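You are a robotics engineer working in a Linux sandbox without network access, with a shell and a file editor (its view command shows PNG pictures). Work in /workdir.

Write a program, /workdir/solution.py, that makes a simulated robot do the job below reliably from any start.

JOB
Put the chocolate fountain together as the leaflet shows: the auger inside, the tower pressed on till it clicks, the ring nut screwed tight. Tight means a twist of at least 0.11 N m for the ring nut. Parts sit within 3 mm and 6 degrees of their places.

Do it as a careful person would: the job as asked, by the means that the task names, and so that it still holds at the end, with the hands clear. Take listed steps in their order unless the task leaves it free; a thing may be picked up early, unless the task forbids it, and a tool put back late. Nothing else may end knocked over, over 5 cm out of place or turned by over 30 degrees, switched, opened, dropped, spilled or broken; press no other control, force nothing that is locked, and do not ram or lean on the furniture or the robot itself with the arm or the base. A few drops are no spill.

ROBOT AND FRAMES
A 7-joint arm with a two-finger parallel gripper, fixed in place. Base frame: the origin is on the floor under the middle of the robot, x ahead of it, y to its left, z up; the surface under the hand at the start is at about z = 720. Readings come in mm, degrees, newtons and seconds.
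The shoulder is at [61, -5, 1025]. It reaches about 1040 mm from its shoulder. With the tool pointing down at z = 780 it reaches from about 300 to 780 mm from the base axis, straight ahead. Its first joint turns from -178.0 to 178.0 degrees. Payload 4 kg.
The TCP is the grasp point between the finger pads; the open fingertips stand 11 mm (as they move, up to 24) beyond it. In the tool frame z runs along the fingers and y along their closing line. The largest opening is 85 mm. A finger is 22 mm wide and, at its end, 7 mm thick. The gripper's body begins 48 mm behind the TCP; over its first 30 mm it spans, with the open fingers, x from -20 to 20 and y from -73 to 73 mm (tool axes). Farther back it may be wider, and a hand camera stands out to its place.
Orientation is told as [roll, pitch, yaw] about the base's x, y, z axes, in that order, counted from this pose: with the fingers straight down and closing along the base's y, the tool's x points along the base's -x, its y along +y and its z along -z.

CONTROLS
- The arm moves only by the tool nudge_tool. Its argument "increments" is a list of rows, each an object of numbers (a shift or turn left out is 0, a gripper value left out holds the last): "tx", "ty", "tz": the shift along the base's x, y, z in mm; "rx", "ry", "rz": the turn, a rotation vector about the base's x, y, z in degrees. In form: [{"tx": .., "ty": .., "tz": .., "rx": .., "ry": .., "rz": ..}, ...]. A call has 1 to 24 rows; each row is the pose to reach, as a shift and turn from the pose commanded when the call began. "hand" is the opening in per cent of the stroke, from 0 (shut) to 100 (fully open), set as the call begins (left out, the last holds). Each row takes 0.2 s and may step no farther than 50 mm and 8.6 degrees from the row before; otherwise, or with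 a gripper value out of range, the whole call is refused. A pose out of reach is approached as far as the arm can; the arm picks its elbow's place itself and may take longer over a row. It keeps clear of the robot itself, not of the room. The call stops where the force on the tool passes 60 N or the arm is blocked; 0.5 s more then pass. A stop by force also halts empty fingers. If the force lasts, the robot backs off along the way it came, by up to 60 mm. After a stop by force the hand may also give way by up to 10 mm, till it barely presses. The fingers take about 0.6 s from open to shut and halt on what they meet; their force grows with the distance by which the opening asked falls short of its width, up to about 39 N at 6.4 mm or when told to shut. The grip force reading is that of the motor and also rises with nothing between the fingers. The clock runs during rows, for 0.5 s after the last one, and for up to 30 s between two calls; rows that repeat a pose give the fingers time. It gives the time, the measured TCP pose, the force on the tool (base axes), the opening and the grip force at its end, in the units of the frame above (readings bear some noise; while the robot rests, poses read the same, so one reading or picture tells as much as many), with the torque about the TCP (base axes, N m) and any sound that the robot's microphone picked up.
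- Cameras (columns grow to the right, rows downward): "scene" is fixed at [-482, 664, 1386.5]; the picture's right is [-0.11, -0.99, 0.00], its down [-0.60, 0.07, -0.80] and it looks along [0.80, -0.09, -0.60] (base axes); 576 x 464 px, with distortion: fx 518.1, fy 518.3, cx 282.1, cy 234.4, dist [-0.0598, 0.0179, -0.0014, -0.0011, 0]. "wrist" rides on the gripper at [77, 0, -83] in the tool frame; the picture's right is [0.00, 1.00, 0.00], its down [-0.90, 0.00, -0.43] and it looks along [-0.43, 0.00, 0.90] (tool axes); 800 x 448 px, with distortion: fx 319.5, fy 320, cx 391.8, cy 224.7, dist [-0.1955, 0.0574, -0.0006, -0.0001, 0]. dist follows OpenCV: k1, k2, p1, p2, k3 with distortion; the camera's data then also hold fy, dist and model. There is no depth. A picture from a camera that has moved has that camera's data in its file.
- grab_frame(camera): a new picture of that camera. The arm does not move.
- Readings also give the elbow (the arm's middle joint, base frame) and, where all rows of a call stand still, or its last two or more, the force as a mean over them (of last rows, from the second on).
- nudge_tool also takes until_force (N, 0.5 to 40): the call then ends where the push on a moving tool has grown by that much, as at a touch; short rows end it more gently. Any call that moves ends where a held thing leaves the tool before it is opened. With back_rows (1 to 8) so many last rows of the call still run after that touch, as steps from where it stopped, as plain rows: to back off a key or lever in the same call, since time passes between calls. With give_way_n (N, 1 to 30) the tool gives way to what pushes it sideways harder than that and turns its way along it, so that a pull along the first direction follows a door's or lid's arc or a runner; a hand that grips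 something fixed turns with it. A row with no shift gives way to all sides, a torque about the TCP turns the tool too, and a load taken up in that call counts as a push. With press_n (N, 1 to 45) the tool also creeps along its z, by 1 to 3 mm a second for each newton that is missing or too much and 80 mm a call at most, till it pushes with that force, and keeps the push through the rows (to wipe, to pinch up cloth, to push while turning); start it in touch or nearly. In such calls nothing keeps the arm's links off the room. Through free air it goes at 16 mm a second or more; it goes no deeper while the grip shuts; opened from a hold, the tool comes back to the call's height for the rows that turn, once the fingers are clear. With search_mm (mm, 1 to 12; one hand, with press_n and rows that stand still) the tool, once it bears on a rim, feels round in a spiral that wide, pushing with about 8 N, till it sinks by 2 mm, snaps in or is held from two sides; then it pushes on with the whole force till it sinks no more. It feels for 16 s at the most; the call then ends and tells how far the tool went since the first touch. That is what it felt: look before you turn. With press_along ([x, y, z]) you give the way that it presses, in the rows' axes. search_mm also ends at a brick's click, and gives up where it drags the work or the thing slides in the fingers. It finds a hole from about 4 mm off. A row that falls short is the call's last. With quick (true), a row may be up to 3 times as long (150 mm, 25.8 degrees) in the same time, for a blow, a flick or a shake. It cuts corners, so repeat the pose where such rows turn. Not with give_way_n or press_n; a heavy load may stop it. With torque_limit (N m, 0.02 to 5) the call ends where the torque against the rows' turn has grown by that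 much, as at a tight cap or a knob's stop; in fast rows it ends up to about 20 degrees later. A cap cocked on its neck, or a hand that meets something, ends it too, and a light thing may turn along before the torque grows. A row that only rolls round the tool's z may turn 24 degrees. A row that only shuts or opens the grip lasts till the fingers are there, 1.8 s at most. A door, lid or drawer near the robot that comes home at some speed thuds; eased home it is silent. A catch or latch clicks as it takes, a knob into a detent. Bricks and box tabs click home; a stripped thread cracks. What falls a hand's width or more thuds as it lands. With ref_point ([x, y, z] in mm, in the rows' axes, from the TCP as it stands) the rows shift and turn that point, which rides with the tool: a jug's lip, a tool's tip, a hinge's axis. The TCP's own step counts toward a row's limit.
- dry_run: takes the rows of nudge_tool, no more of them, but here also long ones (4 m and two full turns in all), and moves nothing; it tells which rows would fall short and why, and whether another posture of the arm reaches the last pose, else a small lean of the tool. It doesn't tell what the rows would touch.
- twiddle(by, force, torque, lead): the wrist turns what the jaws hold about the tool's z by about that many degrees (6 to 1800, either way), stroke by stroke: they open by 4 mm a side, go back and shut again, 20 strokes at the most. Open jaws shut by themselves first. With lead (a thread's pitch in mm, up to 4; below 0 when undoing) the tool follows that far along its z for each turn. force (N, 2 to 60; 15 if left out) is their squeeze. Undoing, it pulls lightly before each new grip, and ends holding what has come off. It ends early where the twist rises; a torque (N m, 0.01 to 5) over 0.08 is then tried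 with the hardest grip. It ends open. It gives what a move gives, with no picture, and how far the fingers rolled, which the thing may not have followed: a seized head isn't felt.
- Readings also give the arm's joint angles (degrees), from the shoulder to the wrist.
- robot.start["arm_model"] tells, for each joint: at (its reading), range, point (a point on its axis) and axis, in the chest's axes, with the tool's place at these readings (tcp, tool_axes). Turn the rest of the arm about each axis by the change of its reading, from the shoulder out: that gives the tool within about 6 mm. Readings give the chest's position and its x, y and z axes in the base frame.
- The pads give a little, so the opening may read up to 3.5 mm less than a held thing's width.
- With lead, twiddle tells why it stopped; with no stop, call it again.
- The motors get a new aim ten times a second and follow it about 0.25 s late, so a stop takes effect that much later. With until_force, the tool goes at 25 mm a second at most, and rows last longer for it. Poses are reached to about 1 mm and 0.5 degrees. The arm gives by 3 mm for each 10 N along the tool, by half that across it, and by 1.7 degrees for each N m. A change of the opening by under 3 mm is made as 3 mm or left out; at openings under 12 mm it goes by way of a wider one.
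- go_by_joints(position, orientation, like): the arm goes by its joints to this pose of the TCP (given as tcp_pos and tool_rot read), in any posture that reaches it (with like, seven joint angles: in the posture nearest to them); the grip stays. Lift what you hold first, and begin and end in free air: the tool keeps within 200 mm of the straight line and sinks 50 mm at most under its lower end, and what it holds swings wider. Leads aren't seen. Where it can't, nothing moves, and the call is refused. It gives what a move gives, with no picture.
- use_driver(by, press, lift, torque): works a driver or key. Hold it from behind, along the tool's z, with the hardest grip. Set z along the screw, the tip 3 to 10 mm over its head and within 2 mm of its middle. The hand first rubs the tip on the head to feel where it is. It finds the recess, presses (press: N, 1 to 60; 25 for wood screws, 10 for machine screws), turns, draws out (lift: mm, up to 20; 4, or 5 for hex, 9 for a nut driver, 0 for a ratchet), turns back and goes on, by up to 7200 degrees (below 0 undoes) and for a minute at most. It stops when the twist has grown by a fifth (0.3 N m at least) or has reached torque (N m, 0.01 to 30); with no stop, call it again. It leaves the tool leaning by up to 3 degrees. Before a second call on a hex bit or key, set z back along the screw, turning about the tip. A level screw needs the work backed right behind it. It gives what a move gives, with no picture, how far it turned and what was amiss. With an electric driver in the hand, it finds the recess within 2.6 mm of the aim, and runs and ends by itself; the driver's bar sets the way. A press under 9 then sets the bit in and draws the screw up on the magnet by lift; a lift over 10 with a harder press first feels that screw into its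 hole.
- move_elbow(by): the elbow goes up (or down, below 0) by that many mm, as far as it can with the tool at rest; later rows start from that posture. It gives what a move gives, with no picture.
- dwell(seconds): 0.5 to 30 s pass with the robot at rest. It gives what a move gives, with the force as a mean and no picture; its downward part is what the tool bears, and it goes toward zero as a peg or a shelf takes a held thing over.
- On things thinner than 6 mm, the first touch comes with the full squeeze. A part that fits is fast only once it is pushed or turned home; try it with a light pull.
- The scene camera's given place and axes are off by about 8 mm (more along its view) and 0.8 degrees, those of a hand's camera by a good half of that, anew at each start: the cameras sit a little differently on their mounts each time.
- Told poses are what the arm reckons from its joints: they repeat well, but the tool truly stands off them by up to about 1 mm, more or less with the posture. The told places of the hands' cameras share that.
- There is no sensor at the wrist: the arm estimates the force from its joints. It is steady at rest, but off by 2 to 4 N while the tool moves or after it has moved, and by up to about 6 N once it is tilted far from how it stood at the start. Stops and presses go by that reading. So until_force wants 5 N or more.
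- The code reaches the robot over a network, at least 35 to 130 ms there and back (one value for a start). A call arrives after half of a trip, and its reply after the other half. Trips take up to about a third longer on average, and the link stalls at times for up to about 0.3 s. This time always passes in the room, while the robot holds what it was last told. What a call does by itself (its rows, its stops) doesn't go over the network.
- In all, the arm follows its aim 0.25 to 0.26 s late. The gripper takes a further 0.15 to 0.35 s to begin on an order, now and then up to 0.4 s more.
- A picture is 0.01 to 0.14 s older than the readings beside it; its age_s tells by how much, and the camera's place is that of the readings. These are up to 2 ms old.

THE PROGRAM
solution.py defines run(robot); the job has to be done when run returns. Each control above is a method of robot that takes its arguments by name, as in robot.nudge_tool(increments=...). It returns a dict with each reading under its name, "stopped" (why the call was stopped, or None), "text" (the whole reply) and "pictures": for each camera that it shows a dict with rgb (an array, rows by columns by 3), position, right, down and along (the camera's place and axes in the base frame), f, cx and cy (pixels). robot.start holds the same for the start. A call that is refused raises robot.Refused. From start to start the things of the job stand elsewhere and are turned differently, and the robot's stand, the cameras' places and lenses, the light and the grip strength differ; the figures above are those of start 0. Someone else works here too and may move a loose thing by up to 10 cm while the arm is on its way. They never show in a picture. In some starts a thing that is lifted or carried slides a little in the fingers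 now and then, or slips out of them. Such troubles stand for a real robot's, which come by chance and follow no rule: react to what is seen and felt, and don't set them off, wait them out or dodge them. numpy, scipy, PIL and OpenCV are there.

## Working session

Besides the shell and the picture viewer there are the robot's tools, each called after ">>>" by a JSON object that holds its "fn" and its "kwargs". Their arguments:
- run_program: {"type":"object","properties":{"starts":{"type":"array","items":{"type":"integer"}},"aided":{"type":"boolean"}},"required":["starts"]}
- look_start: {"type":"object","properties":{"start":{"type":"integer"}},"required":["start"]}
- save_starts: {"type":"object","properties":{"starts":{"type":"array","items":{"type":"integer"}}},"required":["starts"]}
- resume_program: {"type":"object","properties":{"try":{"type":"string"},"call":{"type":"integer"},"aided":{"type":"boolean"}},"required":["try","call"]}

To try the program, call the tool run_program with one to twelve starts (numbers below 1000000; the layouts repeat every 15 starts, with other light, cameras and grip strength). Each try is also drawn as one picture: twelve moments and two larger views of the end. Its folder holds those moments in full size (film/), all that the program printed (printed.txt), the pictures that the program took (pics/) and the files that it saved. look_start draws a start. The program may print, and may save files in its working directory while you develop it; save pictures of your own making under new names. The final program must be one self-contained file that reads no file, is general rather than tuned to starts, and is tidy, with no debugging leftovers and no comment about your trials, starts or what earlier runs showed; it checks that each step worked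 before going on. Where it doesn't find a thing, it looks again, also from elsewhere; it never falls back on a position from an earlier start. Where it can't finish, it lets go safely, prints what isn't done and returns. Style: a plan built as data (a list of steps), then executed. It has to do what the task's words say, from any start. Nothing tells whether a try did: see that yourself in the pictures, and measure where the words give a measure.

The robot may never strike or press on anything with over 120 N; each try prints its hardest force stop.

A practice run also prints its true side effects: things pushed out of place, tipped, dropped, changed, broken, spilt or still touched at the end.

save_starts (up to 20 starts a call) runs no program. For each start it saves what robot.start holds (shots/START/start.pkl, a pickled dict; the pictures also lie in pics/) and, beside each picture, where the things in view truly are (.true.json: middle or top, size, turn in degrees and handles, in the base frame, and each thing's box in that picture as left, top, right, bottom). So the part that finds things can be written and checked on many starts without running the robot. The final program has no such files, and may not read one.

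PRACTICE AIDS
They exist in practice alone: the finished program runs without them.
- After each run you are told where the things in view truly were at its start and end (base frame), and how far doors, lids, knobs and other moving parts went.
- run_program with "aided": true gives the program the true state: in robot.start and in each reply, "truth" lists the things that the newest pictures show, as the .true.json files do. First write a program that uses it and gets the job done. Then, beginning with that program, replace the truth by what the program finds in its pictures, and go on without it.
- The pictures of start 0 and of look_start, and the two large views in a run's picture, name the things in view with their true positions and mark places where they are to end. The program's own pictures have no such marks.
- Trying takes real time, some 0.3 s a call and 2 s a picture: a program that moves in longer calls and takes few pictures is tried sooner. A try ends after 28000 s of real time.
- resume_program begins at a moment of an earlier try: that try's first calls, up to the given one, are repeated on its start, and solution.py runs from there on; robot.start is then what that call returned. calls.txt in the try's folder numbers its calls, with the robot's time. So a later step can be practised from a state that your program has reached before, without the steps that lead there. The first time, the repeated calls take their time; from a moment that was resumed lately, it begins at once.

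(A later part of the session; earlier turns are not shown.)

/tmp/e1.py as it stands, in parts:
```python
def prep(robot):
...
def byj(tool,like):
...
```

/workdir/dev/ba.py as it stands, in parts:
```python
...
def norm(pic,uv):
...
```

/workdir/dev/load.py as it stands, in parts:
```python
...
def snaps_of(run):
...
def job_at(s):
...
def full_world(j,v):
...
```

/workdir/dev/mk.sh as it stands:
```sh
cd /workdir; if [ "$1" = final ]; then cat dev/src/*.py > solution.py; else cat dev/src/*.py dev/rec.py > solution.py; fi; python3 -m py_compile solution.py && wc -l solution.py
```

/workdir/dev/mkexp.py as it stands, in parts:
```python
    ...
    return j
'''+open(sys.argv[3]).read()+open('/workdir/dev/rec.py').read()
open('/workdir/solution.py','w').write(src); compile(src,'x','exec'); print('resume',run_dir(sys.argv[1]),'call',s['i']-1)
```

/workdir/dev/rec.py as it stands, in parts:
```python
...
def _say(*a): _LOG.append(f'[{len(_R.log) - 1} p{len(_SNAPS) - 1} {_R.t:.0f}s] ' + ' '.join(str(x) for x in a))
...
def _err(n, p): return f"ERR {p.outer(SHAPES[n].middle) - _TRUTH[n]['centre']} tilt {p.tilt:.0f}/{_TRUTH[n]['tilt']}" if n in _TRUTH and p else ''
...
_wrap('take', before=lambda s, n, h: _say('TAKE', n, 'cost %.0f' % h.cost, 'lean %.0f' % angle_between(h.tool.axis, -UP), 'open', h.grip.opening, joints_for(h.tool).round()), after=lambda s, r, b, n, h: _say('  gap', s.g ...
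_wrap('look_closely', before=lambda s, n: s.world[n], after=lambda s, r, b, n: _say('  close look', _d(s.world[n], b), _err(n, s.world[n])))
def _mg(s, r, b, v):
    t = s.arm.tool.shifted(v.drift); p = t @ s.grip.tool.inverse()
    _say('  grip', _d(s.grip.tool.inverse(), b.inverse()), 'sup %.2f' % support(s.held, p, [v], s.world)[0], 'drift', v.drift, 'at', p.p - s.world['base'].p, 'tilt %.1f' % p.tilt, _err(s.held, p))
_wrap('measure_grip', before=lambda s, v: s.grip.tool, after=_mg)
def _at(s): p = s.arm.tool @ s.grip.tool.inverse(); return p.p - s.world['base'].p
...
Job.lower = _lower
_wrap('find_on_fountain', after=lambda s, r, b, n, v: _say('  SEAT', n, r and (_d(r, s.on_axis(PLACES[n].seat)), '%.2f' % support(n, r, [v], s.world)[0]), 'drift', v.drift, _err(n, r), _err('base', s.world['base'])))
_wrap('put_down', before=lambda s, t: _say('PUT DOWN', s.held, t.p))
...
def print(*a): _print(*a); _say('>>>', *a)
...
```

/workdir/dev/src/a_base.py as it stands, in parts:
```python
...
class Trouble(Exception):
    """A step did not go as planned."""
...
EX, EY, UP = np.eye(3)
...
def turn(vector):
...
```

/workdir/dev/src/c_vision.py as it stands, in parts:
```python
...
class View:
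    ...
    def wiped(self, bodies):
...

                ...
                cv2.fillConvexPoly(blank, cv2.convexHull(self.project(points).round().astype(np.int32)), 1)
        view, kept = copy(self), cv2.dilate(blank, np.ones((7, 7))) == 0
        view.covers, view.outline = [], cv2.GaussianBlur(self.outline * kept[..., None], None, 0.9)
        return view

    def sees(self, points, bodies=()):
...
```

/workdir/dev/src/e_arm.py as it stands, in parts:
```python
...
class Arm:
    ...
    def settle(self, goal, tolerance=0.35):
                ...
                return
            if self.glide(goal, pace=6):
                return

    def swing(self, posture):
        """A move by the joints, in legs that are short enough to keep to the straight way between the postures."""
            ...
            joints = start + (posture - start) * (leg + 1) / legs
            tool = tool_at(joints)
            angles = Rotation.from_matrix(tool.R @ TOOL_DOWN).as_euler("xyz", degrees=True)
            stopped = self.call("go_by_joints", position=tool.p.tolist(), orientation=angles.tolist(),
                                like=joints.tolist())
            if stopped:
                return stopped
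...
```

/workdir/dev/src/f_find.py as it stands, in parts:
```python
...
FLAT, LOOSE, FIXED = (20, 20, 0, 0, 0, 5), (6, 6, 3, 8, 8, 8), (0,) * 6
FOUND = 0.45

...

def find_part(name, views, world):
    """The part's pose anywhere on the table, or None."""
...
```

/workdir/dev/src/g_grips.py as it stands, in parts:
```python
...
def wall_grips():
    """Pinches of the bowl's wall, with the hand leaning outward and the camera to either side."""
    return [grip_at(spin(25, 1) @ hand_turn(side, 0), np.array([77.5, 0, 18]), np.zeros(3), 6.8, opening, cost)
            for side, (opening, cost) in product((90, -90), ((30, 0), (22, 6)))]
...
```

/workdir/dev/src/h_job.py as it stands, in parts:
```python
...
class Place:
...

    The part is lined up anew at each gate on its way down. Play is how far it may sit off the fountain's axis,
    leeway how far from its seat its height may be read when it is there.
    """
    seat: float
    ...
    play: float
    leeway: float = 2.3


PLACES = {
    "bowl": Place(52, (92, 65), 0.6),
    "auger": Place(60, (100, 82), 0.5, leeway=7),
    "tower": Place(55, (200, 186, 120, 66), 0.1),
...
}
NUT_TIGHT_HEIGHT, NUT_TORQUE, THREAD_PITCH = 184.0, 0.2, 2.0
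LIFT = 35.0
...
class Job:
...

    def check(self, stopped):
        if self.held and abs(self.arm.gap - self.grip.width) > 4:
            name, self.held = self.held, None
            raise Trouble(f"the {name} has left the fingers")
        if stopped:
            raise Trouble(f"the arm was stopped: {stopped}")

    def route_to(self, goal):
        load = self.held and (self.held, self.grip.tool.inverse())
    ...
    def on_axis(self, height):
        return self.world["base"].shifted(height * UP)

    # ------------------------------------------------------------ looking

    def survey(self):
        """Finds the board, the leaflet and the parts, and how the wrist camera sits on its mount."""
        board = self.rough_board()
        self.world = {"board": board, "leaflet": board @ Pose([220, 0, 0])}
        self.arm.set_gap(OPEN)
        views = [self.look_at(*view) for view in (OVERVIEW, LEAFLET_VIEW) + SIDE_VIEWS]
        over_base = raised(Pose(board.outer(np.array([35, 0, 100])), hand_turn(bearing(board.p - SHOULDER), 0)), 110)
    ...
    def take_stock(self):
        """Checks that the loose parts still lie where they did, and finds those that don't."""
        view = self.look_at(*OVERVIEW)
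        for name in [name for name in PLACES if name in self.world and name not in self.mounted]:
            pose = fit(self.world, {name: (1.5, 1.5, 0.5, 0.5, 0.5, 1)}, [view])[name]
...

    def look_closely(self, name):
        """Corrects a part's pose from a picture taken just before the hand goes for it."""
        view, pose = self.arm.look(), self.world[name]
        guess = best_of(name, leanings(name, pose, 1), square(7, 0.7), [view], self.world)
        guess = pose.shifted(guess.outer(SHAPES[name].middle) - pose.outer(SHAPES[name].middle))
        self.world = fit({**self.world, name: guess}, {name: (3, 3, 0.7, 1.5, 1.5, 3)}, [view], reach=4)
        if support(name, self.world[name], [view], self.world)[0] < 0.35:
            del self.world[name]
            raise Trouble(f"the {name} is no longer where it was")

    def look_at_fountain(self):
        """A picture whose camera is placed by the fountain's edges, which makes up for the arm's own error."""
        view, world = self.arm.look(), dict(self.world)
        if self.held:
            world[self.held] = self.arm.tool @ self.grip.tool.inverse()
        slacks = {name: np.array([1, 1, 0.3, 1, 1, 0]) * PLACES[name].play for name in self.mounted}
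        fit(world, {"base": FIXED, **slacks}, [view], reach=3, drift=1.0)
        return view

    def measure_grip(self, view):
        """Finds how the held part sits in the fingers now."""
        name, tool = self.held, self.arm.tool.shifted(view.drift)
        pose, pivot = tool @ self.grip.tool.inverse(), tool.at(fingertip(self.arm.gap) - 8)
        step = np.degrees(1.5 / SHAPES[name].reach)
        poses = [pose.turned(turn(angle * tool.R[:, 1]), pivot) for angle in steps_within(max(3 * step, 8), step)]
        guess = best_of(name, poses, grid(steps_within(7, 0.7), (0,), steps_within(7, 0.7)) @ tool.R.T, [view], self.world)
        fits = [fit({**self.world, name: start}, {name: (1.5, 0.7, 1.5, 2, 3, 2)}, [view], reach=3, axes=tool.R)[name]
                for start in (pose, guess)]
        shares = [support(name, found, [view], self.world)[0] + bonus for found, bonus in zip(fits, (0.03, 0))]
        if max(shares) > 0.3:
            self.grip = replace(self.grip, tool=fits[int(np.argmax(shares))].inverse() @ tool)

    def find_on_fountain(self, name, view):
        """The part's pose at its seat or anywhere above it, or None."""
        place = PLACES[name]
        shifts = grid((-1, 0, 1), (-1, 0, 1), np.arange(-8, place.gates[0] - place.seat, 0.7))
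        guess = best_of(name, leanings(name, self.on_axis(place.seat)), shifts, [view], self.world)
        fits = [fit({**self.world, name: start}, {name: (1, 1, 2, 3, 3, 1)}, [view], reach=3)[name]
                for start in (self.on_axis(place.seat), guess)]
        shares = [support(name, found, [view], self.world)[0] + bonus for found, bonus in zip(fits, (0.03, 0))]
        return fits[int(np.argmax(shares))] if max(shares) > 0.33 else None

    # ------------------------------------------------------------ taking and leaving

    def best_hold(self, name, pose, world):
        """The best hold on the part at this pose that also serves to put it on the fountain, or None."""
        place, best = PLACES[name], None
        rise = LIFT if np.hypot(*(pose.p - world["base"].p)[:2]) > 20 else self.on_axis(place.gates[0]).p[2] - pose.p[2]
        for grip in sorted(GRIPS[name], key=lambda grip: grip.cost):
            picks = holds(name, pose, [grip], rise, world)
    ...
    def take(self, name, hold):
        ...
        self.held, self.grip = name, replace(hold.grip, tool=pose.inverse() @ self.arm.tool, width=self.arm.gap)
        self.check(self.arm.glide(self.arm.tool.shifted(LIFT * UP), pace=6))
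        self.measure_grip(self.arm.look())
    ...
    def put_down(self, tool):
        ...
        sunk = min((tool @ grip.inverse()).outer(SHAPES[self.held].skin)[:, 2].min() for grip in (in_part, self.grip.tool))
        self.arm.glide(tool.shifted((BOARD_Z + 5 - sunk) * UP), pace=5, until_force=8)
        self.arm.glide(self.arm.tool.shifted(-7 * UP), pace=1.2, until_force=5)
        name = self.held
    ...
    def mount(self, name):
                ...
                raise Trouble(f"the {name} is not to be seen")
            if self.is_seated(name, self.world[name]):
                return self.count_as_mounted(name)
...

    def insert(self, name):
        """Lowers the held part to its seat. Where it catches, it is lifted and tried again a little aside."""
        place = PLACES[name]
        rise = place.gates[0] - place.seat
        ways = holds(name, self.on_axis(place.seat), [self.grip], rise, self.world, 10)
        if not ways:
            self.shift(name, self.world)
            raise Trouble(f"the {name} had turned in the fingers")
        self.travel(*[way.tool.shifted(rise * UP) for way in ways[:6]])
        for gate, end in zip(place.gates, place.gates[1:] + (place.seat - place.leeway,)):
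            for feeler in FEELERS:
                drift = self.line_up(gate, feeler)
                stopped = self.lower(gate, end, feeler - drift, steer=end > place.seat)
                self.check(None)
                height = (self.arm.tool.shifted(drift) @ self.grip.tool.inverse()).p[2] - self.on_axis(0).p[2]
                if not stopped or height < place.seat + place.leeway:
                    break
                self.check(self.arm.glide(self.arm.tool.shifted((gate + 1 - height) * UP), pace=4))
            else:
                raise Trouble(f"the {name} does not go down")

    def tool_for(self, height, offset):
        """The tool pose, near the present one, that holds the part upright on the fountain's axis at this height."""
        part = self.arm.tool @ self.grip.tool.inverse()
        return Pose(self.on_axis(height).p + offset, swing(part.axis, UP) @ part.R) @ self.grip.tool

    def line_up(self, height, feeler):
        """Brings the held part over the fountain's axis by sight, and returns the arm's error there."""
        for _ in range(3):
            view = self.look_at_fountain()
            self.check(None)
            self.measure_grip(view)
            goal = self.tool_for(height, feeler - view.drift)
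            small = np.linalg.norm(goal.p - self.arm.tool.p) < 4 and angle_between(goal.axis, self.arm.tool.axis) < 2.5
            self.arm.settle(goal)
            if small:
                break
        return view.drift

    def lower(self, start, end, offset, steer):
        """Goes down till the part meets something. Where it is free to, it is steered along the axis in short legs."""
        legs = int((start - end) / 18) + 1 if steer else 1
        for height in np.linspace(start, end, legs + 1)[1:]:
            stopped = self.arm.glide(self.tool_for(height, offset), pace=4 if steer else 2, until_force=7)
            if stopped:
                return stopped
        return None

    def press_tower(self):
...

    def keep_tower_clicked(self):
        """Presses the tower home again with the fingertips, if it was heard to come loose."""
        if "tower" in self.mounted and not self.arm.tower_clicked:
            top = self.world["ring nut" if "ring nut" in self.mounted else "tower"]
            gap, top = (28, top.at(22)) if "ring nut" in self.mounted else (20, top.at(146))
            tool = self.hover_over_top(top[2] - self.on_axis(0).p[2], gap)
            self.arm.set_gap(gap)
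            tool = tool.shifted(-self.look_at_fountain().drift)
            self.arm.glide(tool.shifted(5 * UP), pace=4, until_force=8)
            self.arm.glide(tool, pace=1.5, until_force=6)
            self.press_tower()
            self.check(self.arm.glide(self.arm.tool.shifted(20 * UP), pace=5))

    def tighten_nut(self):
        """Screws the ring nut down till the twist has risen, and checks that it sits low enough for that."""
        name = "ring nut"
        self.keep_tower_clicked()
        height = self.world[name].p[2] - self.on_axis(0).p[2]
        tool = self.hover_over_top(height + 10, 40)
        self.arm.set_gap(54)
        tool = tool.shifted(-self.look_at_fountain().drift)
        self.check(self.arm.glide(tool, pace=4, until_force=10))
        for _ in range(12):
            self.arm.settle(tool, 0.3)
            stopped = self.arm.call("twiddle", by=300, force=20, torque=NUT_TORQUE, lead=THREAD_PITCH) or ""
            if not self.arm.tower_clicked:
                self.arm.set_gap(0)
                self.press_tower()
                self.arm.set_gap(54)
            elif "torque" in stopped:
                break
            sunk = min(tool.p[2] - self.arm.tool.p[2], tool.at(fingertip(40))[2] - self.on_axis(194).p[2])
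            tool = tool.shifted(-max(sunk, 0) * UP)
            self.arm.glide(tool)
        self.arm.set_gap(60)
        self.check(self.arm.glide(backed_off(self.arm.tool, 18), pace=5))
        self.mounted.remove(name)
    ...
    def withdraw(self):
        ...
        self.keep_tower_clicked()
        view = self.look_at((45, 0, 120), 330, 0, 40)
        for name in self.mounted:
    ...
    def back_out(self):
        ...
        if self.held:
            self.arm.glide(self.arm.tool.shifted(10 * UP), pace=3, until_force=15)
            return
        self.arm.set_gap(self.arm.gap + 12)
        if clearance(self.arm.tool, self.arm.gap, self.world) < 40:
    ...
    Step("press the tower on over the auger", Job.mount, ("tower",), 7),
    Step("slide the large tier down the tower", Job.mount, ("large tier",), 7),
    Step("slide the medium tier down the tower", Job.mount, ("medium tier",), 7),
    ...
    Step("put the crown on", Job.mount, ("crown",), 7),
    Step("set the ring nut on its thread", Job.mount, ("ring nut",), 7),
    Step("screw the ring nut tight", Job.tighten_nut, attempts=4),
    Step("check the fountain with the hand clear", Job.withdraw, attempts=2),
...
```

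View /tmp/m.png

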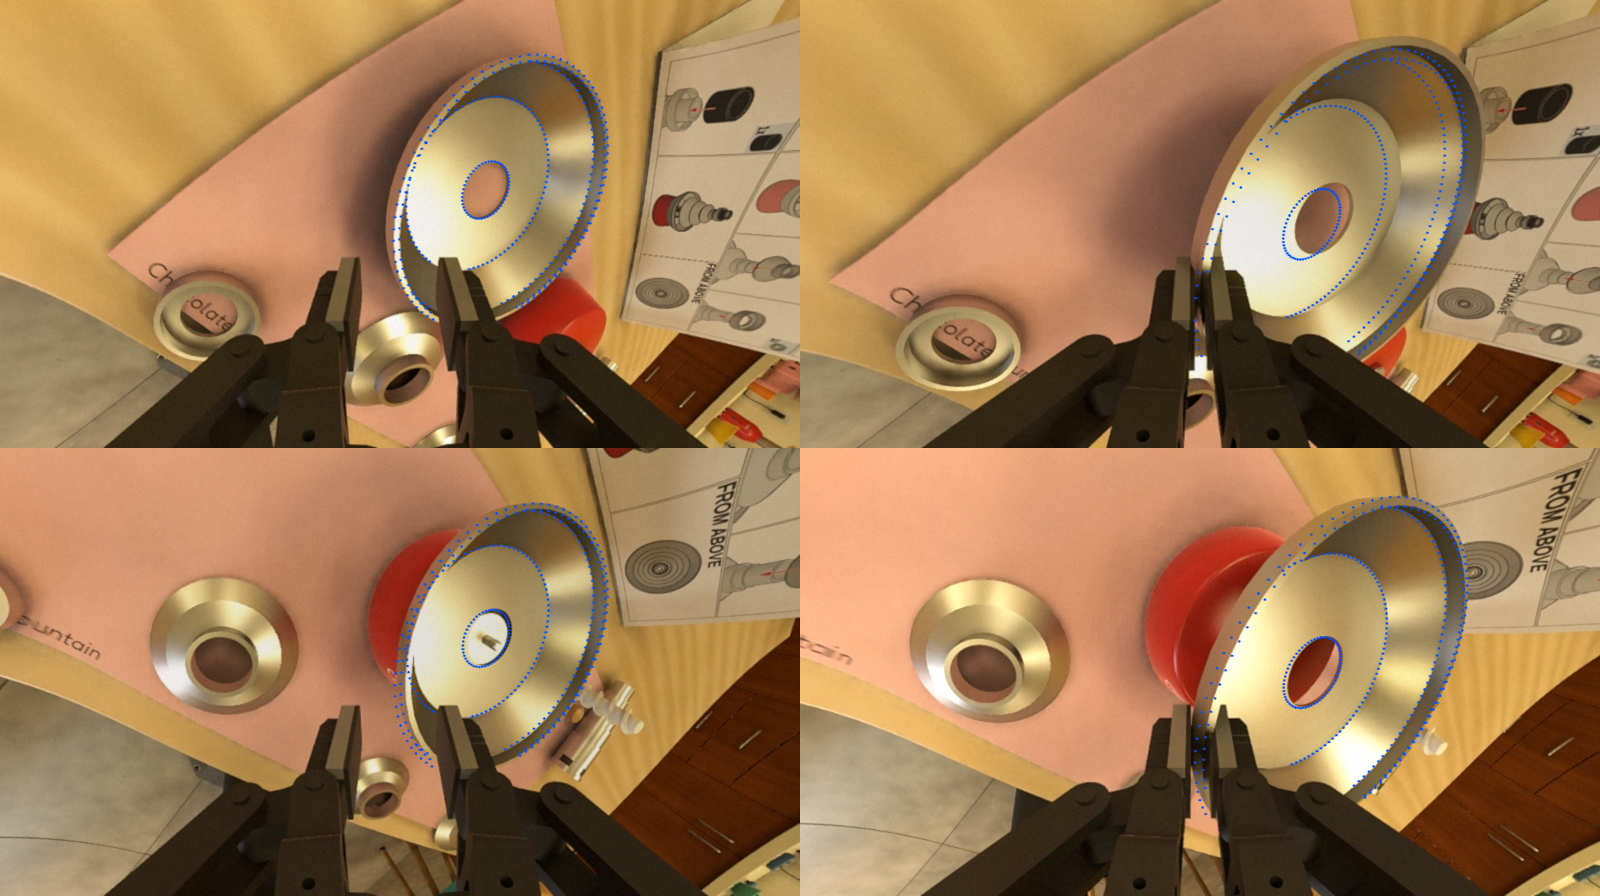

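```bash
cd /workdir; python3 - <<'E'
def sub(f,a,b):
    s=open(f).read(); assert s.count(a)==1,(f,a,s.count(a)); open(f,'w').write(s.replace(a,b))
c='dev/src/c_vision.py'
sub(c,'''        view, kept = copy(self), cv2.dilate(blank, np.ones((7, 7))) == 0
        view.covers, view.outline = [], cv2.GaussianBlur(self.outline * kept[..., None], None, 0.9)
        return view
''','''        view = self.softened(0.9, cv2.dilate(blank, np.ones((7, 7)))[..., None] == 0)
        view.covers = []
        return view

    def softened(self, blur, kept=True):
        view = copy(self)
        view.outline = cv2.GaussianBlur(self.outline * kept, None, blur)
        return view
''')
f='dev/src/f_find.py'
sub(f,'''def find_part(name''','''def located(name, pose, view, world, slack, reach, depth=None, leans=2):
    """The part's pose near the given one in a single picture, and the share of its outline that is found there.

    Where the given pose doesn't fit well, it is sought so far across the line of sight and so far along it.
    """
    def fitted(start):
        found = fit({**world, name: start}, {name: slack}, [view], reach=3.5, axes=pose.R)[name]
        return found, support(name, found, [view], world)[0]

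    best, best_share = fitted(pose)
    if best_share < CLEAR:
        sight = pose.outer(SHAPES[name].middle) - view.camera.p
        step = 3 * np.linalg.norm(sight) / view.focal[0]
        along = steps_within(reach if depth is None else depth, step * np.linalg.norm(sight) / SHAPES[name].reach)
        shifts = grid(steps_within(reach, step), steps_within(reach, step), along) @ swing(UP, sight).T
        poses, soft = leanings(name, pose, leans), view.softened(1.5)
        scores = np.array([scan(name, start, shifts, [soft], world) for start in poses])
        for which in np.argsort(-scores.max(1))[:3]:
            found, share = fitted(poses[which].shifted(shifts[scores[which].argmax()]))
            if share > best_share + 0.04:
                best, best_share = found, share
    return best, best_share


def find_part(name''')
sub(f,'FOUND = 0.45','FOUND, CLEAR = 0.45, 0.65')
E
cat > /tmp/a.py <<'E'
exec(open('/workdir/dev/load.py').read())
log,S=snaps_of('015')
for k in (14,15,16,19,28,29,30,31,39,40,41,43,60,80):
    j,v=job_at(S[k]); n=j.held or ('bowl' if k<25 else 'auger')
    if k not in (14,28): v=j.look_at_fountain()
    p=full_world(j,v)[n] if j.held else j.on_axis(PLACES[n].seat); t=time.time()
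    r,s=located(n,p,v,j.world,(1.5,1.5,1.5,3,3,0),12,leans=3)
    print(k,n,'%.2f'%s,r.p-p.p,'ERR',r.outer(SHAPES[n].middle)-S[k]['truth'][n]['centre'],'%.1f'%r.tilt,S[k]['truth'][n]['tilt'],'%.1fs'%(time.time()-t))
E
OMP_NUM_THREADS=1 OPENBLAS_NUM_THREADS=1 python3 /tmp/a.py
```

```text
14 bowl 0.74 [6.49 0.67 3.56] ERR [ 1.04 -0.54  1.37] 4.1 4 1.1s
15 bowl 0.76 [ 4.61 -3.78  3.93] ERR [-0.14  1.12  0.93] 4.2 4 1.2s
16 bowl 0.76 [ 4.21 -3.52  3.63] ERR [ 0.66  0.42 -0.24] 4.0 4 1.3s
19 bowl 0.75 [ 2.93 -0.88  6.6 ] ERR [0.01 0.07 0.48] 6.5 7 0.7s
28 auger 0.77 [-0.81 -0.22  1.75] ERR [1.38 0.39 2.01] 0.9 0 0.0s
29 auger 0.66 [0.89 0.13 0.98] ERR [1.45 0.77 3.24] 0.3 1 0.0s
30 auger 0.64 [-0.01  0.02  0.51] ERR [1.23 1.24 3.07] 0.4 1 0.8s
31 auger 0.66 [1.16 1.11 6.75] ERR [1.77 1.03 6.75] 0.4 0 0.3s
39 tower 0.68 [ 2.   -0.45  0.58] ERR [ 0.26 -0.85 -0.14] 0.1 0 0.1s
40 tower 0.68 [-0.71 -1.67  0.5 ] ERR [-0.01 -0.3   0.17] 0.2 0 7.8s
41 tower 0.68 [-0.67 -1.6   0.91] ERR [ 0.12 -0.08 -0.08] 0.8 1 7.1s
43 tower 0.72 [-0.71 -2.03  0.81] ERR [-0.34 -0.18  0.24] 0.1 0 7.0s
60 small tier 0.69 [ 2.57  0.66 -0.49] ERR [ 0.57  0.43 -0.63] 0.5 1 1.6s
80 ring nut 0.65 [-1.13 -0.71  2.51] ERR [-0.37 -0.3  -0.41] 0.4 1 0.7s
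```

```bash
cd /workdir; cat /tmp/e0.py - > /tmp/e1.py <<'E'
def run(robot):
    prep(robot); rng=np.random.default_rng(0)
    tool=j.hover_over_top(200,40).shifted(50*UP)
    res={}
    for mode in ('plain','wiggle','wiggle3','joints'):
        byj(tool,joints_for(tool)); E=[]
        for k in range(8):
            goal=tool.shifted(rng.uniform(-3,3,3)).turned(turn(rng.uniform(-1,1,3)),tool.p); e=[]
            for it in range(4):
                ch=np.r_[goal.p-a.tool.p,turn_of(goal.R@a.tool.R.T)]; row=lambda c:dict(zip(("tx","ty","tz","rx","ry","rz"),map(float,c)))
                if mode=='plain': a.call('nudge_tool',increments=[row(ch)])
                elif mode=='wiggle': a.call('nudge_tool',increments=[row(ch+[0,0,1.5,0,0,0]),row(ch)])
                elif mode=='wiggle3': a.call('nudge_tool',increments=[row(ch+[0,0,3,0,0,0]),row(ch)])
                else: byj(goal,a.joints)
                e.append((np.hypot(*(goal.p-a.tool.p)[:2]),abs(goal.p-a.tool.p)[2],np.linalg.norm(turn_of(goal.R@a.tool.R.T))))
            E.append(e)
        _say(mode,'rms xy,z,deg per iteration',np.sqrt((np.array(E)**2).mean(0)).T.round(2).tolist())
E
python3 dev/mkexp.py 015 82 /tmp/e1.py
```

```text
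resume /workdir/runs/015_start16 call 471
```

>>> {"fn": "resume_program", "kwargs": {"try": "015_start16", "call": 471}}

```text
start 16: the program ran to its end; ended at 838 s after 134 calls; force stops 0; side effects: none; picture: runs/019_start16/film.png
truly, at the start (base frame, mm): crown middle [440.0, 479.0, 731.0], turned 151.0 degrees; fountain bowl middle [625.0, 425.0, 745.0], turned -90.0 degrees; auger middle [670.0, 70.0, 787.0], turned -90.0 degrees; large tier middle [468.0, -52.0, 739.0], turned -83.0 degrees; medium tier middle [495.0, 340.0, 739.0], turned -90.0 degrees; small tier middle [451.0, 143.0, 739.0], turned -25.0 degrees; fountain tower middle [677.0, -75.0, 748.0], turned 3.0 degrees; ring nut middle [738.0, 179.0, 735.0], turned -97.0 degrees; chocolate fountain kit board middle [580.0, 220.0, 730.0], turned -90.0 degrees; fountain base middle [625.0, 220.0, 763.0], turned -90.0 degrees
truly, at the end (base frame, mm): crown middle [626.0, 220.0, 912.0], turned 130.0 degrees; fountain bowl middle [625.0, 220.0, 797.0], turned -166.0 degrees; auger middle [625.0, 220.0, 847.0], turned -70.0 degrees; large tier middle [625.0, 220.0, 834.0], turned -29.0 degrees; medium tier middle [625.0, 220.0, 860.0], turned -75.0 degrees; small tier middle [626.0, 220.0, 886.0], turned 101.0 degrees; fountain tower middle [625.0, 220.0, 854.0], turned -162.0 degrees; ring nut middle [625.0, 220.0, 927.0], turned 155.0 degrees; fountain base middle [625.0, 220.0, 763.0], turned -90.0 degrees; chocolate fountain kit board middle [580.0, 220.0, 730.0], turned -90.0 degrees; chocolate fountain leaflet middle [924.0, 194.0, 853.0], turned -99.0 degrees
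```

```bash
cd /workdir; cat runs/019_start16/log.txt | cut -c1-200
```

```text
[35 p-1 748s] plain rms xy,z,deg per iteration [[0.8, 0.57, 0.47, 0.48], [0.38, 0.42, 0.51, 0.33], [0.35, 0.26, 0.33, 0.36]]
[68 p-1 780s] wiggle rms xy,z,deg per iteration [[0.57, 0.51, 0.54, 0.47], [0.41, 0.49, 0.43, 0.49], [0.38, 0.25, 0.35, 0.35]]
[101 p-1 812s] wiggle3 rms xy,z,deg per iteration [[0.51, 0.46, 0.54, 0.63], [0.7, 0.49, 0.41, 0.64], [0.36, 0.35, 0.3, 0.34]]
[134 p-1 838s] joints rms xy,z,deg per iteration [[0.47, 0.42, 0.41, 0.43], [0.47, 0.21, 0.27, 0.25], [0.26, 0.24, 0.24, 0.24]]
[134 p-1 838s] CPU 1 s
```

```bash
cd /workdir; python3 - <<'E'
import re
def sub(f,a,b):
    s=open(f).read(); assert s.count(a)==1,(f,a,s.count(a)); open(f,'w').write(s.replace(a,b))
def method(f,name,new,indent='    '):
    s=open(f).read(); m=re.search(rf'^{indent}def {name}\(.*?(?=^\n?{indent}(def |# ---|@)|^\n\n\S|\Z)',s,re.S|re.M); assert m,name
    open(f,'w').write(s[:m.start()]+new.strip('\n')+'\n'+s[m.end():])
f='dev/src/f_find.py'
s=open(f).read(); a=s.index('def located'); b=s.index('def find_part')
s=s[:a]+'''def located(name, pose, view, world, slack, reach, leans=2):
    """The part's pose near the given one in a single picture, and the share of its outline that is found there.

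    Where the given pose doesn't fit well, the part is sought within reach of it. Without slack along z, it
    keeps its height.
    """
    def fitted(start):
        found = fit({**world, name: start}, {name: slack}, [view], reach=3.5, axes=axes)[name]
        return found, support(name, found, [view], world)[0]

    axes = pose.R if pose.tilt < 45 else np.eye(3)
    best, best_share = fitted(pose)
    if best_share < CLEAR:
        sight = pose.outer(SHAPES[name].middle) - view.camera.p
        step = 3 * np.linalg.norm(sight) / view.focal[0]
        depths = steps_within(reach, step * np.linalg.norm(sight) / SHAPES[name].reach) if slack[2] else [0]
        shifts = grid(steps_within(reach, step), steps_within(reach, step), depths)
        shifts = shifts @ (swing(UP, sight) if slack[2] else axes).T
        poses, soft = leanings(name, pose, leans), view.softened(1.5)
        scores = np.array([scan(name, start, shifts, [soft], world) for start in poses])
        for which in np.argsort(-scores.max(1))[:3]:
            found, share = fitted(poses[which].shifted(shifts[scores[which].argmax()]))
            if share > best_share + 0.04:
                best, best_share = found, share
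    return best, best_share


'''+s[b:]; open(f,'w').write(s)
h='dev/src/h_job.py'
sub(h,'''    The part is lined up anew at each gate on its way down. Play is how far it may sit off the fountain's axis,
    leeway how far from its seat its height may be read when it is there.
    """''','''    The part is lined up anew at each gate on its way down. Play is how far it may sit off the fountain's axis,
    leeway how far from its seat its height may be read when it is there. Slack is for fitting it to a picture.
    """''')
sub(h,'''    leeway: float = 2.3
''','''    leeway: float = 2.3
    slack: tuple = (1.5, 1.5, 1.5, 3, 3, 0)
''')
sub(h,'Place(60, (100, 82), 0.5, leeway=7)','Place(60, (100, 82), 0.5, leeway=7, slack=(1.5, 1.5, 0, 3, 3, 0))')
method(h,'look_closely','''
    def look_closely(self, name):
        """Corrects a part's pose from a picture taken just before the hand goes for it."""
        pose, share = located(name, self.world[name], self.arm.look(), self.world, (3, 3, 0, 2, 2, 3), 9)
        if share < FOUND:
            del self.world[name]
            raise Trouble(f"the {name} is no longer where it was")
        self.world[name] = pose
''')
method(h,'look_at_fountain','''
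    def look_at_fountain(self):
        """Takes a picture and places the fountain anew by it, which also makes up for the arm's own error."""
        view = self.arm.look()
        if not self.follow_fountain(view):
            names, shifts, soft = ["base"] + self.mounted, square(130, 2), view.softened(1.5)
            scores = sum(scan(name, self.world[name], shifts, [soft], {}) * SHAPES[name].radius for name in names)
            if not self.follow_fountain(view, shifts[scores.argmax()]):
                raise Trouble("the fountain is not where it was")
        return view

    def follow_fountain(self, view, shift=np.zeros(3)):
        """Moves the base and the mounted parts to where the picture shows them, if that is near this shift."""
        names = ["base"] + self.mounted
        world = {**self.world, **{name: self.world[name].shifted(shift) for name in names}}
        if self.held:
            world[self.held] = self.held_pose()
        slacks = {name: np.array([1, 1, 0.3, 1, 1, 0]) * PLACES[name].play for name in self.mounted}
        world = fit(world, {"base": FIXED, **slacks}, [view], reach=4, drift=1.5)
        shares, weights = np.array([support(name, world[name], [view], world) for name in names]).T
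        found = shares @ weights > 0.35 * weights.sum()
        if found:
            self.world.update({name: self.world[name].shifted(shift - view.drift) for name in names})
        view.place(view.mount, np.zeros(3))
        return found
''')
method(h,'measure_grip','''
    def measure_grip(self, view):
        """Finds how the held part sits in the fingers now; it may have slid, or swung about the closing line."""
        name, tool, slack = self.held, self.arm.tool, PLACES[self.held].slack
        pose, share = located(name, self.held_pose(), view, self.world, slack, 9, leans=3)
        if share < 0.55:
            pivot, angles = tool.at(fingertip(self.arm.gap) - 8), steps_within(60, np.degrees(2 / SHAPES[name].reach))
            poses = [self.held_pose().turned(turn(angle * tool.R[:, 1]), pivot) for angle in angles]
            shifts = grid(steps_within(15, 1), (0,), steps_within(15, 1)) @ tool.R.T
            guess = best_of(name, poses, shifts, [view.softened(1.5)], self.world)
            swung, swung_share = located(name, guess, view, self.world, slack, 4)
            if swung_share > share + 0.08:
                pose, share = swung, swung_share
        if share > 0.35:
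            self.grip = replace(self.grip, tool=pose.inverse() @ tool)
''')
method(h,'find_on_fountain','''
    def find_on_fountain(self, name, view):
        """The part's pose at its seat or anywhere above it, or None."""
        place, seated = PLACES[name], self.on_axis(PLACES[name].seat)
        pose, share = located(name, seated, view, self.world, place.slack, 6, leans=3)
        if share < CLEAR and place.slack[2]:
            shifts = grid((-2, 0, 2), (-2, 0, 2), np.arange(-8, place.gates[0] - place.seat))
            guess = best_of(name, leanings(name, seated), shifts, [view.softened(1.5)], self.world)
            caught, caught_share = located(name, guess, view, self.world, place.slack, 4)
            if caught_share > share + 0.08:
                pose, share = caught, caught_share
        return pose if share > 0.38 else None
''')
sub(h,'''        view = self.look_at(*OVERVIEW)
        for name in [name''','''        self.go_to_view(*OVERVIEW)
        view = self.look_at_fountain()
        for name in [name''')
method(h,'look_at','''
    def go_to_view(self, spot, distance, aside, lean):
        board = self.world["board"]
        goals = viewpoints(board.outer(np.array(spot, float)), distance, bearing(board.R[:, 0]) + aside, lean)
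        self.travel(*islice(goals, 12))

    def look_from(self, viewpoint):
        self.go_to_view(*viewpoint)
        return self.arm.look()
''')
sub(h,'''        return self.world["base"].shifted(height * UP)
''','''        return self.world["base"].shifted(height * UP)

    def height_of(self, pose):
        return pose.p[2] - self.world["base"].p[2]

    def held_pose(self):
        return self.arm.tool @ self.grip.tool.inverse()
''')
s=open(h).read()
s=s.replace('self.look_at(*view)','self.look_from(view)').replace('self.look_at(*OVERVIEW)','self.go_to_view(*OVERVIEW)')
s=s.replace('''        name, self.held = self.held, None
        self.world[name] = self.arm.tool @ self.grip.tool.inverse()
''','''        self.world[self.held], self.held = self.held_pose(), None
''')
open(h,'w').write(s)
method(h,'check','''
    def check(self, stopped):
        if self.held and (abs(self.arm.gap - self.grip.width) > 4 or "left the tool" in (stopped or "")):
            name, self.held = self.held, None
            raise Trouble(f"the {name} has left the fingers")
        if stopped:
            raise Trouble(f"the arm was stopped: {stopped}")
''')
method(h,'insert','''
    def insert(self, name):
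        """Lowers the held part to its seat. Where it catches, it is lifted and tried again a little aside."""
        place = PLACES[name]
        rise = place.gates[0] - place.seat
        ways = holds(name, self.on_axis(place.seat), [self.grip], rise, self.world, 10)
        if not ways:
            self.shift(name, self.world)
            raise Trouble(f"the {name} had turned in the fingers")
        self.travel(*[way.tool.shifted(rise * UP) for way in ways[:6]])
        for gate, end in zip(place.gates, place.gates[1:] + (place.seat - place.leeway,)):
            for feeler in FEELERS:
                self.line_up(gate, feeler)
                touched = self.lower(gate, end, feeler, steer=end > place.seat)
                height = self.height_of(self.held_pose())
                if not touched or height < place.seat + place.leeway:
                    break
                self.check(self.arm.glide(self.arm.tool.shifted((gate + 1 - height) * UP), pace=4))
            else:
                raise Trouble(f"the {name} does not go down")
''')
sub(h,'part = self.arm.tool @ self.grip.tool.inverse()','part = self.held_pose()')
method(h,'line_up','''
    def line_up(self, height, feeler):
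        """Brings the held part over the fountain's axis by sight."""
        for _ in range(3):
            view = self.look_at_fountain()
            self.check(None)
            self.measure_grip(view)
            goal = self.tool_for(height, feeler)
            small = np.linalg.norm(goal.p - self.arm.tool.p) < 4 and angle_between(goal.axis, self.arm.tool.axis) < 2.5
            self.check(self.arm.settle(goal))
            if small:
                break
''')
method(h,'lower','''
    def lower(self, start, end, offset, steer):
        """Goes down, and tells whether the part met something. Steered, it is kept on the axis in short legs."""
        legs = int((start - end) / 18) + 1 if steer else 1
        for height in np.linspace(start, end, legs + 1)[1:]:
            if self.feel(self.tool_for(height, offset), 4 if steer else 2, 7):
                return True
        return False
''')
sub(h,'''    def route_to(self, goal):''','''    def feel(self, goal, pace, force):
        """Moves toward the goal, and tells whether the hand or its load met something on the way."""
        stopped = self.arm.glide(goal, pace, until_force=force)
        self.check(stopped if "left the tool" in (stopped or "") else None)
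        return bool(stopped)

    def route_to(self, goal):''')
method(h,'keep_tower_clicked','''
    def keep_tower_clicked(self):
        """Presses the tower home again with the fingertips, if it was heard to come loose."""
        if not self.arm.tower_clicked:
            name, gap = ("ring nut", 28) if "ring nut" in self.mounted else ("tower", 20)
            top = self.height_of(self.world[name]) + SHAPES[name].height
            axes = self.hover_over_top(top, gap)
            self.feel(self.tips_on_axis(axes, top + 5, gap), 4, 8)
            self.feel(self.tips_on_axis(axes, top - 8, gap), 1.5, 5)
            self.press_tower()
            self.check(self.arm.glide(self.tips_on_axis(axes, top + 15, gap), pace=5))
''')
method(h,'hover_over_top','''
    def tips_on_axis(self, axes, height, gap):
        """The tool pose with these axes that has the fingers' ends on the fountain's axis at this height."""
        return Pose(self.on_axis(height + 6).p - (fingertip(gap) - 6) * axes[:, 2], axes)

    def hover_over_top(self, height, gap):
        """Brings the hand over the fountain's top and looks at it.

        Returns the most upright axes with which the fingers reach this height there.
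        """
        out = bearing(self.world["base"].p - SHOULDER)
        for lean, twist in product((0, 1, 2, 3, 4, 6, 8), (-60, -30, -90, 0, 30)):
            axes = hand_turn(out, lean) @ spin(twist)
            hovers = [self.tips_on_axis(hand_turn(out, lean + more) @ spin(twist), 235, gap) for more in (0, 2, 4, 7)]
            if joints_for(self.tips_on_axis(axes, height + 3, gap)) is not None and any(map(self.route_to, hovers)):
                self.arm.set_gap(gap)
                self.travel(*hovers)
                self.look_at_fountain()
                return axes
        raise Trouble("the fountain's top is out of reach")
''')
method(h,'tighten_nut','''
    def tighten_nut(self):
        """Screws the ring nut down till the twist has risen, and checks that it sits low enough for that.

        The fingers hold it lightly and are centred anew after each half turn, as a push aside unclicks the tower.
        """
        name, stopped = "ring nut", ""
        self.keep_tower_clicked()
        axes = self.hover_over_top(NUT_GRIP_HEIGHT, 50)
        tool = self.tips_on_axis(axes, NUT_GRIP_HEIGHT, 40)
        self.check(self.arm.glide(tool, pace=4, until_force=10))
        for _ in range(16):
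            self.check(self.arm.swing_to(tool, joints_for(tool)))
            stopped = self.arm.call("twiddle", by=180, force=3, torque=NUT_TORQUE, lead=THREAD_PITCH) or ""
            if self.arm.gap < 48:
                self.arm.set_gap(52)
            if "torque" in stopped or not self.arm.tower_clicked:
                break
        self.check(self.arm.glide(backed_off(self.arm.tool, 25), pace=5))
        self.world[name] = self.find_on_fountain(name, self.look_at_fountain()) or self.world[name]
        if "torque" not in stopped or self.height_of(self.world[name]) > NUT_TIGHT_HEIGHT + 1.8:
            raise Trouble("the ring nut is not tight yet")
''')
sub(h,'NUT_TIGHT_HEIGHT, NUT_TORQUE, THREAD_PITCH = 184.0, 0.2, 2.0','NUT_TIGHT_HEIGHT, NUT_GRIP_HEIGHT, NUT_TORQUE, THREAD_PITCH = 184.0, 196.0, 0.2, 2.0')
sub(h,'view = self.look_at((45, 0, 120), 330, 0, 40)','self.go_to_view((45, 0, 120), 330, 0, 40)\n        view = self.look_at_fountain()')
sub(h,'''    Step("set the ring nut on its thread"''','''    Step("make sure that the tower is clicked", Job.keep_tower_clicked),
    Step("set the ring nut on its thread"''')
sub(h,'Job.tighten_nut, attempts=4','Job.tighten_nut, attempts=10')
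sub(h,'''        self.arm.glide(tool.shifted((BOARD_Z + 5 - sunk) * UP), pace=5, until_force=8)
        self.arm.glide(self.arm.tool.shifted(-7 * UP), pace=1.2, until_force=5)''','''        self.feel(tool.shifted((BOARD_Z + 5 - sunk) * UP), 5, 8)
        self.feel(self.arm.tool.shifted(-9 * UP), 1.2, 5)''')
e='dev/src/e_arm.py'
sub(e,'''                return
            if self.glide(goal, pace=6):
                return
''','''                break
            stopped = self.glide(goal, pace=6)
            if stopped:
                return stopped
        return None

    def swing_to(self, tool, joints):
        angles = Rotation.from_matrix(tool.R @ TOOL_DOWN).as_euler("xyz", degrees=True)
        return self.call("go_by_joints", position=tool.p.tolist(), orientation=angles.tolist(), like=joints.tolist())
''')
sub(e,'''            tool = tool_at(joints)
            angles = Rotation.from_matrix(tool.R @ TOOL_DOWN).as_euler("xyz", degrees=True)
            stopped = self.call("go_by_joints", position=tool.p.tolist(), orientation=angles.tolist(),
                                like=joints.tolist())
''','''            stopped = self.swing_to(tool_at(joints), joints)
''')
sub('dev/src/g_grips.py','np.zeros(3), 6.8,','np.zeros(3), 6.0,')
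r='dev/rec.py'
sub(r,"'drift', v.drift, 'at'","'at'")
sub(r,"'drift', v.drift, _err(n, r)","_err(n, r)")
E
sh dev/mk.sh; sed -n '/def press_tower/,/def withdraw/p' dev/src/h_job.py | head -30
```

```text
1554 solution.py
    def press_tower(self):
        """Pushes down with what the hand holds or stands on, till the tower clicks."""
        for force in (22, 28, 34):
            if not self.arm.tower_clicked:
                self.arm.call("nudge_tool", increments=[{}] * 6, press_n=force, press_along=[0, 0, -1])
        self.arm.glide(self.arm.tool.shifted(2 * UP), pace=1)
        if not self.arm.tower_clicked:
            raise Trouble("the tower does not click")

    def tips_on_axis(self, axes, height, gap):
        """The tool pose with these axes that has the fingers' ends on the fountain's axis at this height."""
        return Pose(self.on_axis(height + 6).p - (fingertip(gap) - 6) * axes[:, 2], axes)

    def hover_over_top(self, height, gap):
        """Brings the hand over the fountain's top and looks at it.

        Returns the most upright axes with which the fingers reach this height there.
        """
        out = bearing(self.world["base"].p - SHOULDER)
        for lean, twist in product((0, 1, 2, 3, 4, 6, 8), (-60, -30, -90, 0, 30)):
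            axes = hand_turn(out, lean) @ spin(twist)
            hovers = [self.tips_on_axis(hand_turn(out, lean + more) @ spin(twist), 235, gap) for more in (0, 2, 4, 7)]
            if joints_for(self.tips_on_axis(axes, height + 3, gap)) is not None and any(map(self.route_to, hovers)):
                self.arm.set_gap(gap)
                self.travel(*hovers)
                self.look_at_fountain()
                return axes
        raise Trouble("the fountain's top is out of reach")

    def keep_tower_clicked(self):
```

```bash
cd /workdir; cat > dev/ed.py <<'E'
import re
def sub(f,a,b):
    s=open(f).read(); assert s.count(a)==1,(f,a,s.count(a)); open(f,'w').write(s.replace(a,b))
def method(f,name,new,indent='    '):
    s=open(f).read(); m=re.search(rf'^{indent}def {name}\(.*?(?=^\n?{indent}(def |# ---|@)|^\n\n\S|\Z)',s,re.S|re.M); assert m,name
    open(f,'w').write(s[:m.start()]+(new.strip('\n')+'\n' if new else '')+s[m.end()+(0 if new else 1):])
def func(f,name,new):
    s=open(f).read(); m=re.search(rf'^def {name}\(.*?(?=^\n\n\S|\Z)',s,re.S|re.M); assert m,name
    open(f,'w').write(s[:m.start()]+(new.strip('\n')+'\n' if new else '')+s[m.end()+(0 if new else 2):])
A,B,C,D,E,F,G,H=[f'/workdir/dev/src/{n}.py' for n in 'a_base b_shapes c_vision d_hand e_arm f_find g_grips h_job'.split()]; R='/workdir/dev/rec.py'
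E
python3 - <<'E'
exec(open('/workdir/dev/ed.py').read())
sub(H,'''        self.arm.glide(self.arm.tool.shifted(2 * UP), pace=1)
        if not self.arm.tower_clicked:
            raise Trouble("the tower does not click")
''','''        self.arm.ease_off()
''')
sub(H,'''            self.check(self.arm.glide(self.tips_on_axis(axes, top + 15, gap), pace=5))
''','''            self.check(self.arm.glide(self.arm.tool.shifted(20 * UP), pace=5))
        if not self.arm.tower_clicked:
            raise Trouble("the tower does not click")
''')
sub(H,'''    Step("slide the large tier''','''    Step("make sure that the tower has clicked", Job.keep_tower_clicked),
    Step("slide the large tier''')
sub(H,'"make sure that the tower is clicked"','"make sure that the tower is still clicked"')
sub(H,'''            self.arm.glide(self.arm.tool.shifted(10 * UP), pace=3, until_force=15)
            return
''','''            part, gate = self.held_pose(), PLACES[self.held].gates[0]
            rise = gate - self.height_of(part) if self.is_on_axis(part, 15) else 10
            self.feel(self.arm.tool.shifted(max(rise, 5) * UP), 5, 15)
            return
''')
method(H,'is_seated','''
    def is_on_axis(self, pose, within):
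        return np.hypot(*(pose.p - self.world["base"].p)[:2]) < within

    def is_seated(self, name, pose):
        place = PLACES[name]
        return self.is_on_axis(pose, 2.5) and abs(self.height_of(pose) - place.seat) < place.leeway and pose.tilt < 4
''')
sub(H,'''        rise = LIFT if np.hypot(*(pose.p - world["base"].p)[:2]) > 20 else self.on_axis(place.gates[0]).p[2] - pose.p[2]
''','''        rise = self.rise_for(name, pose)
''')
sub(H,'''    def best_hold(self''','''    def rise_for(self, name, pose):
        """How far the part has to go straight up from this pose before it is free."""
        return max(PLACES[name].gates[0] - self.height_of(pose), 10) if self.is_on_axis(pose, 20) else LIFT

    def best_hold(self''')
sub(H,'''            part, gate = self.held_pose(), PLACES[self.held].gates[0]
            rise = gate - self.height_of(part) if self.is_on_axis(part, 15) else 10
            self.feel(self.arm.tool.shifted(max(rise, 5) * UP), 5, 15)
''','''            self.feel(self.arm.tool.shifted(self.rise_for(self.held, self.held_pose()) * UP), 5, 15)
''')
sub(H,'self.check(self.arm.glide(self.arm.tool.shifted(LIFT * UP), pace=6))','self.check(self.arm.glide(self.arm.tool.shifted(self.rise_for(name, pose) * UP), pace=6))')
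sub(E,'''    def swing_to(''','''    def ease_off(self):
        """Takes back the push that the tool still exerts downward."""
        for _ in range(4):
            if self.force[2] > 6:
                self.glide(self.tool.shifted(0.3 * self.force[2] * UP), pace=2)

    def swing_to(''')
E
sh dev/mk.sh
```

```text
1568 solution.py
```

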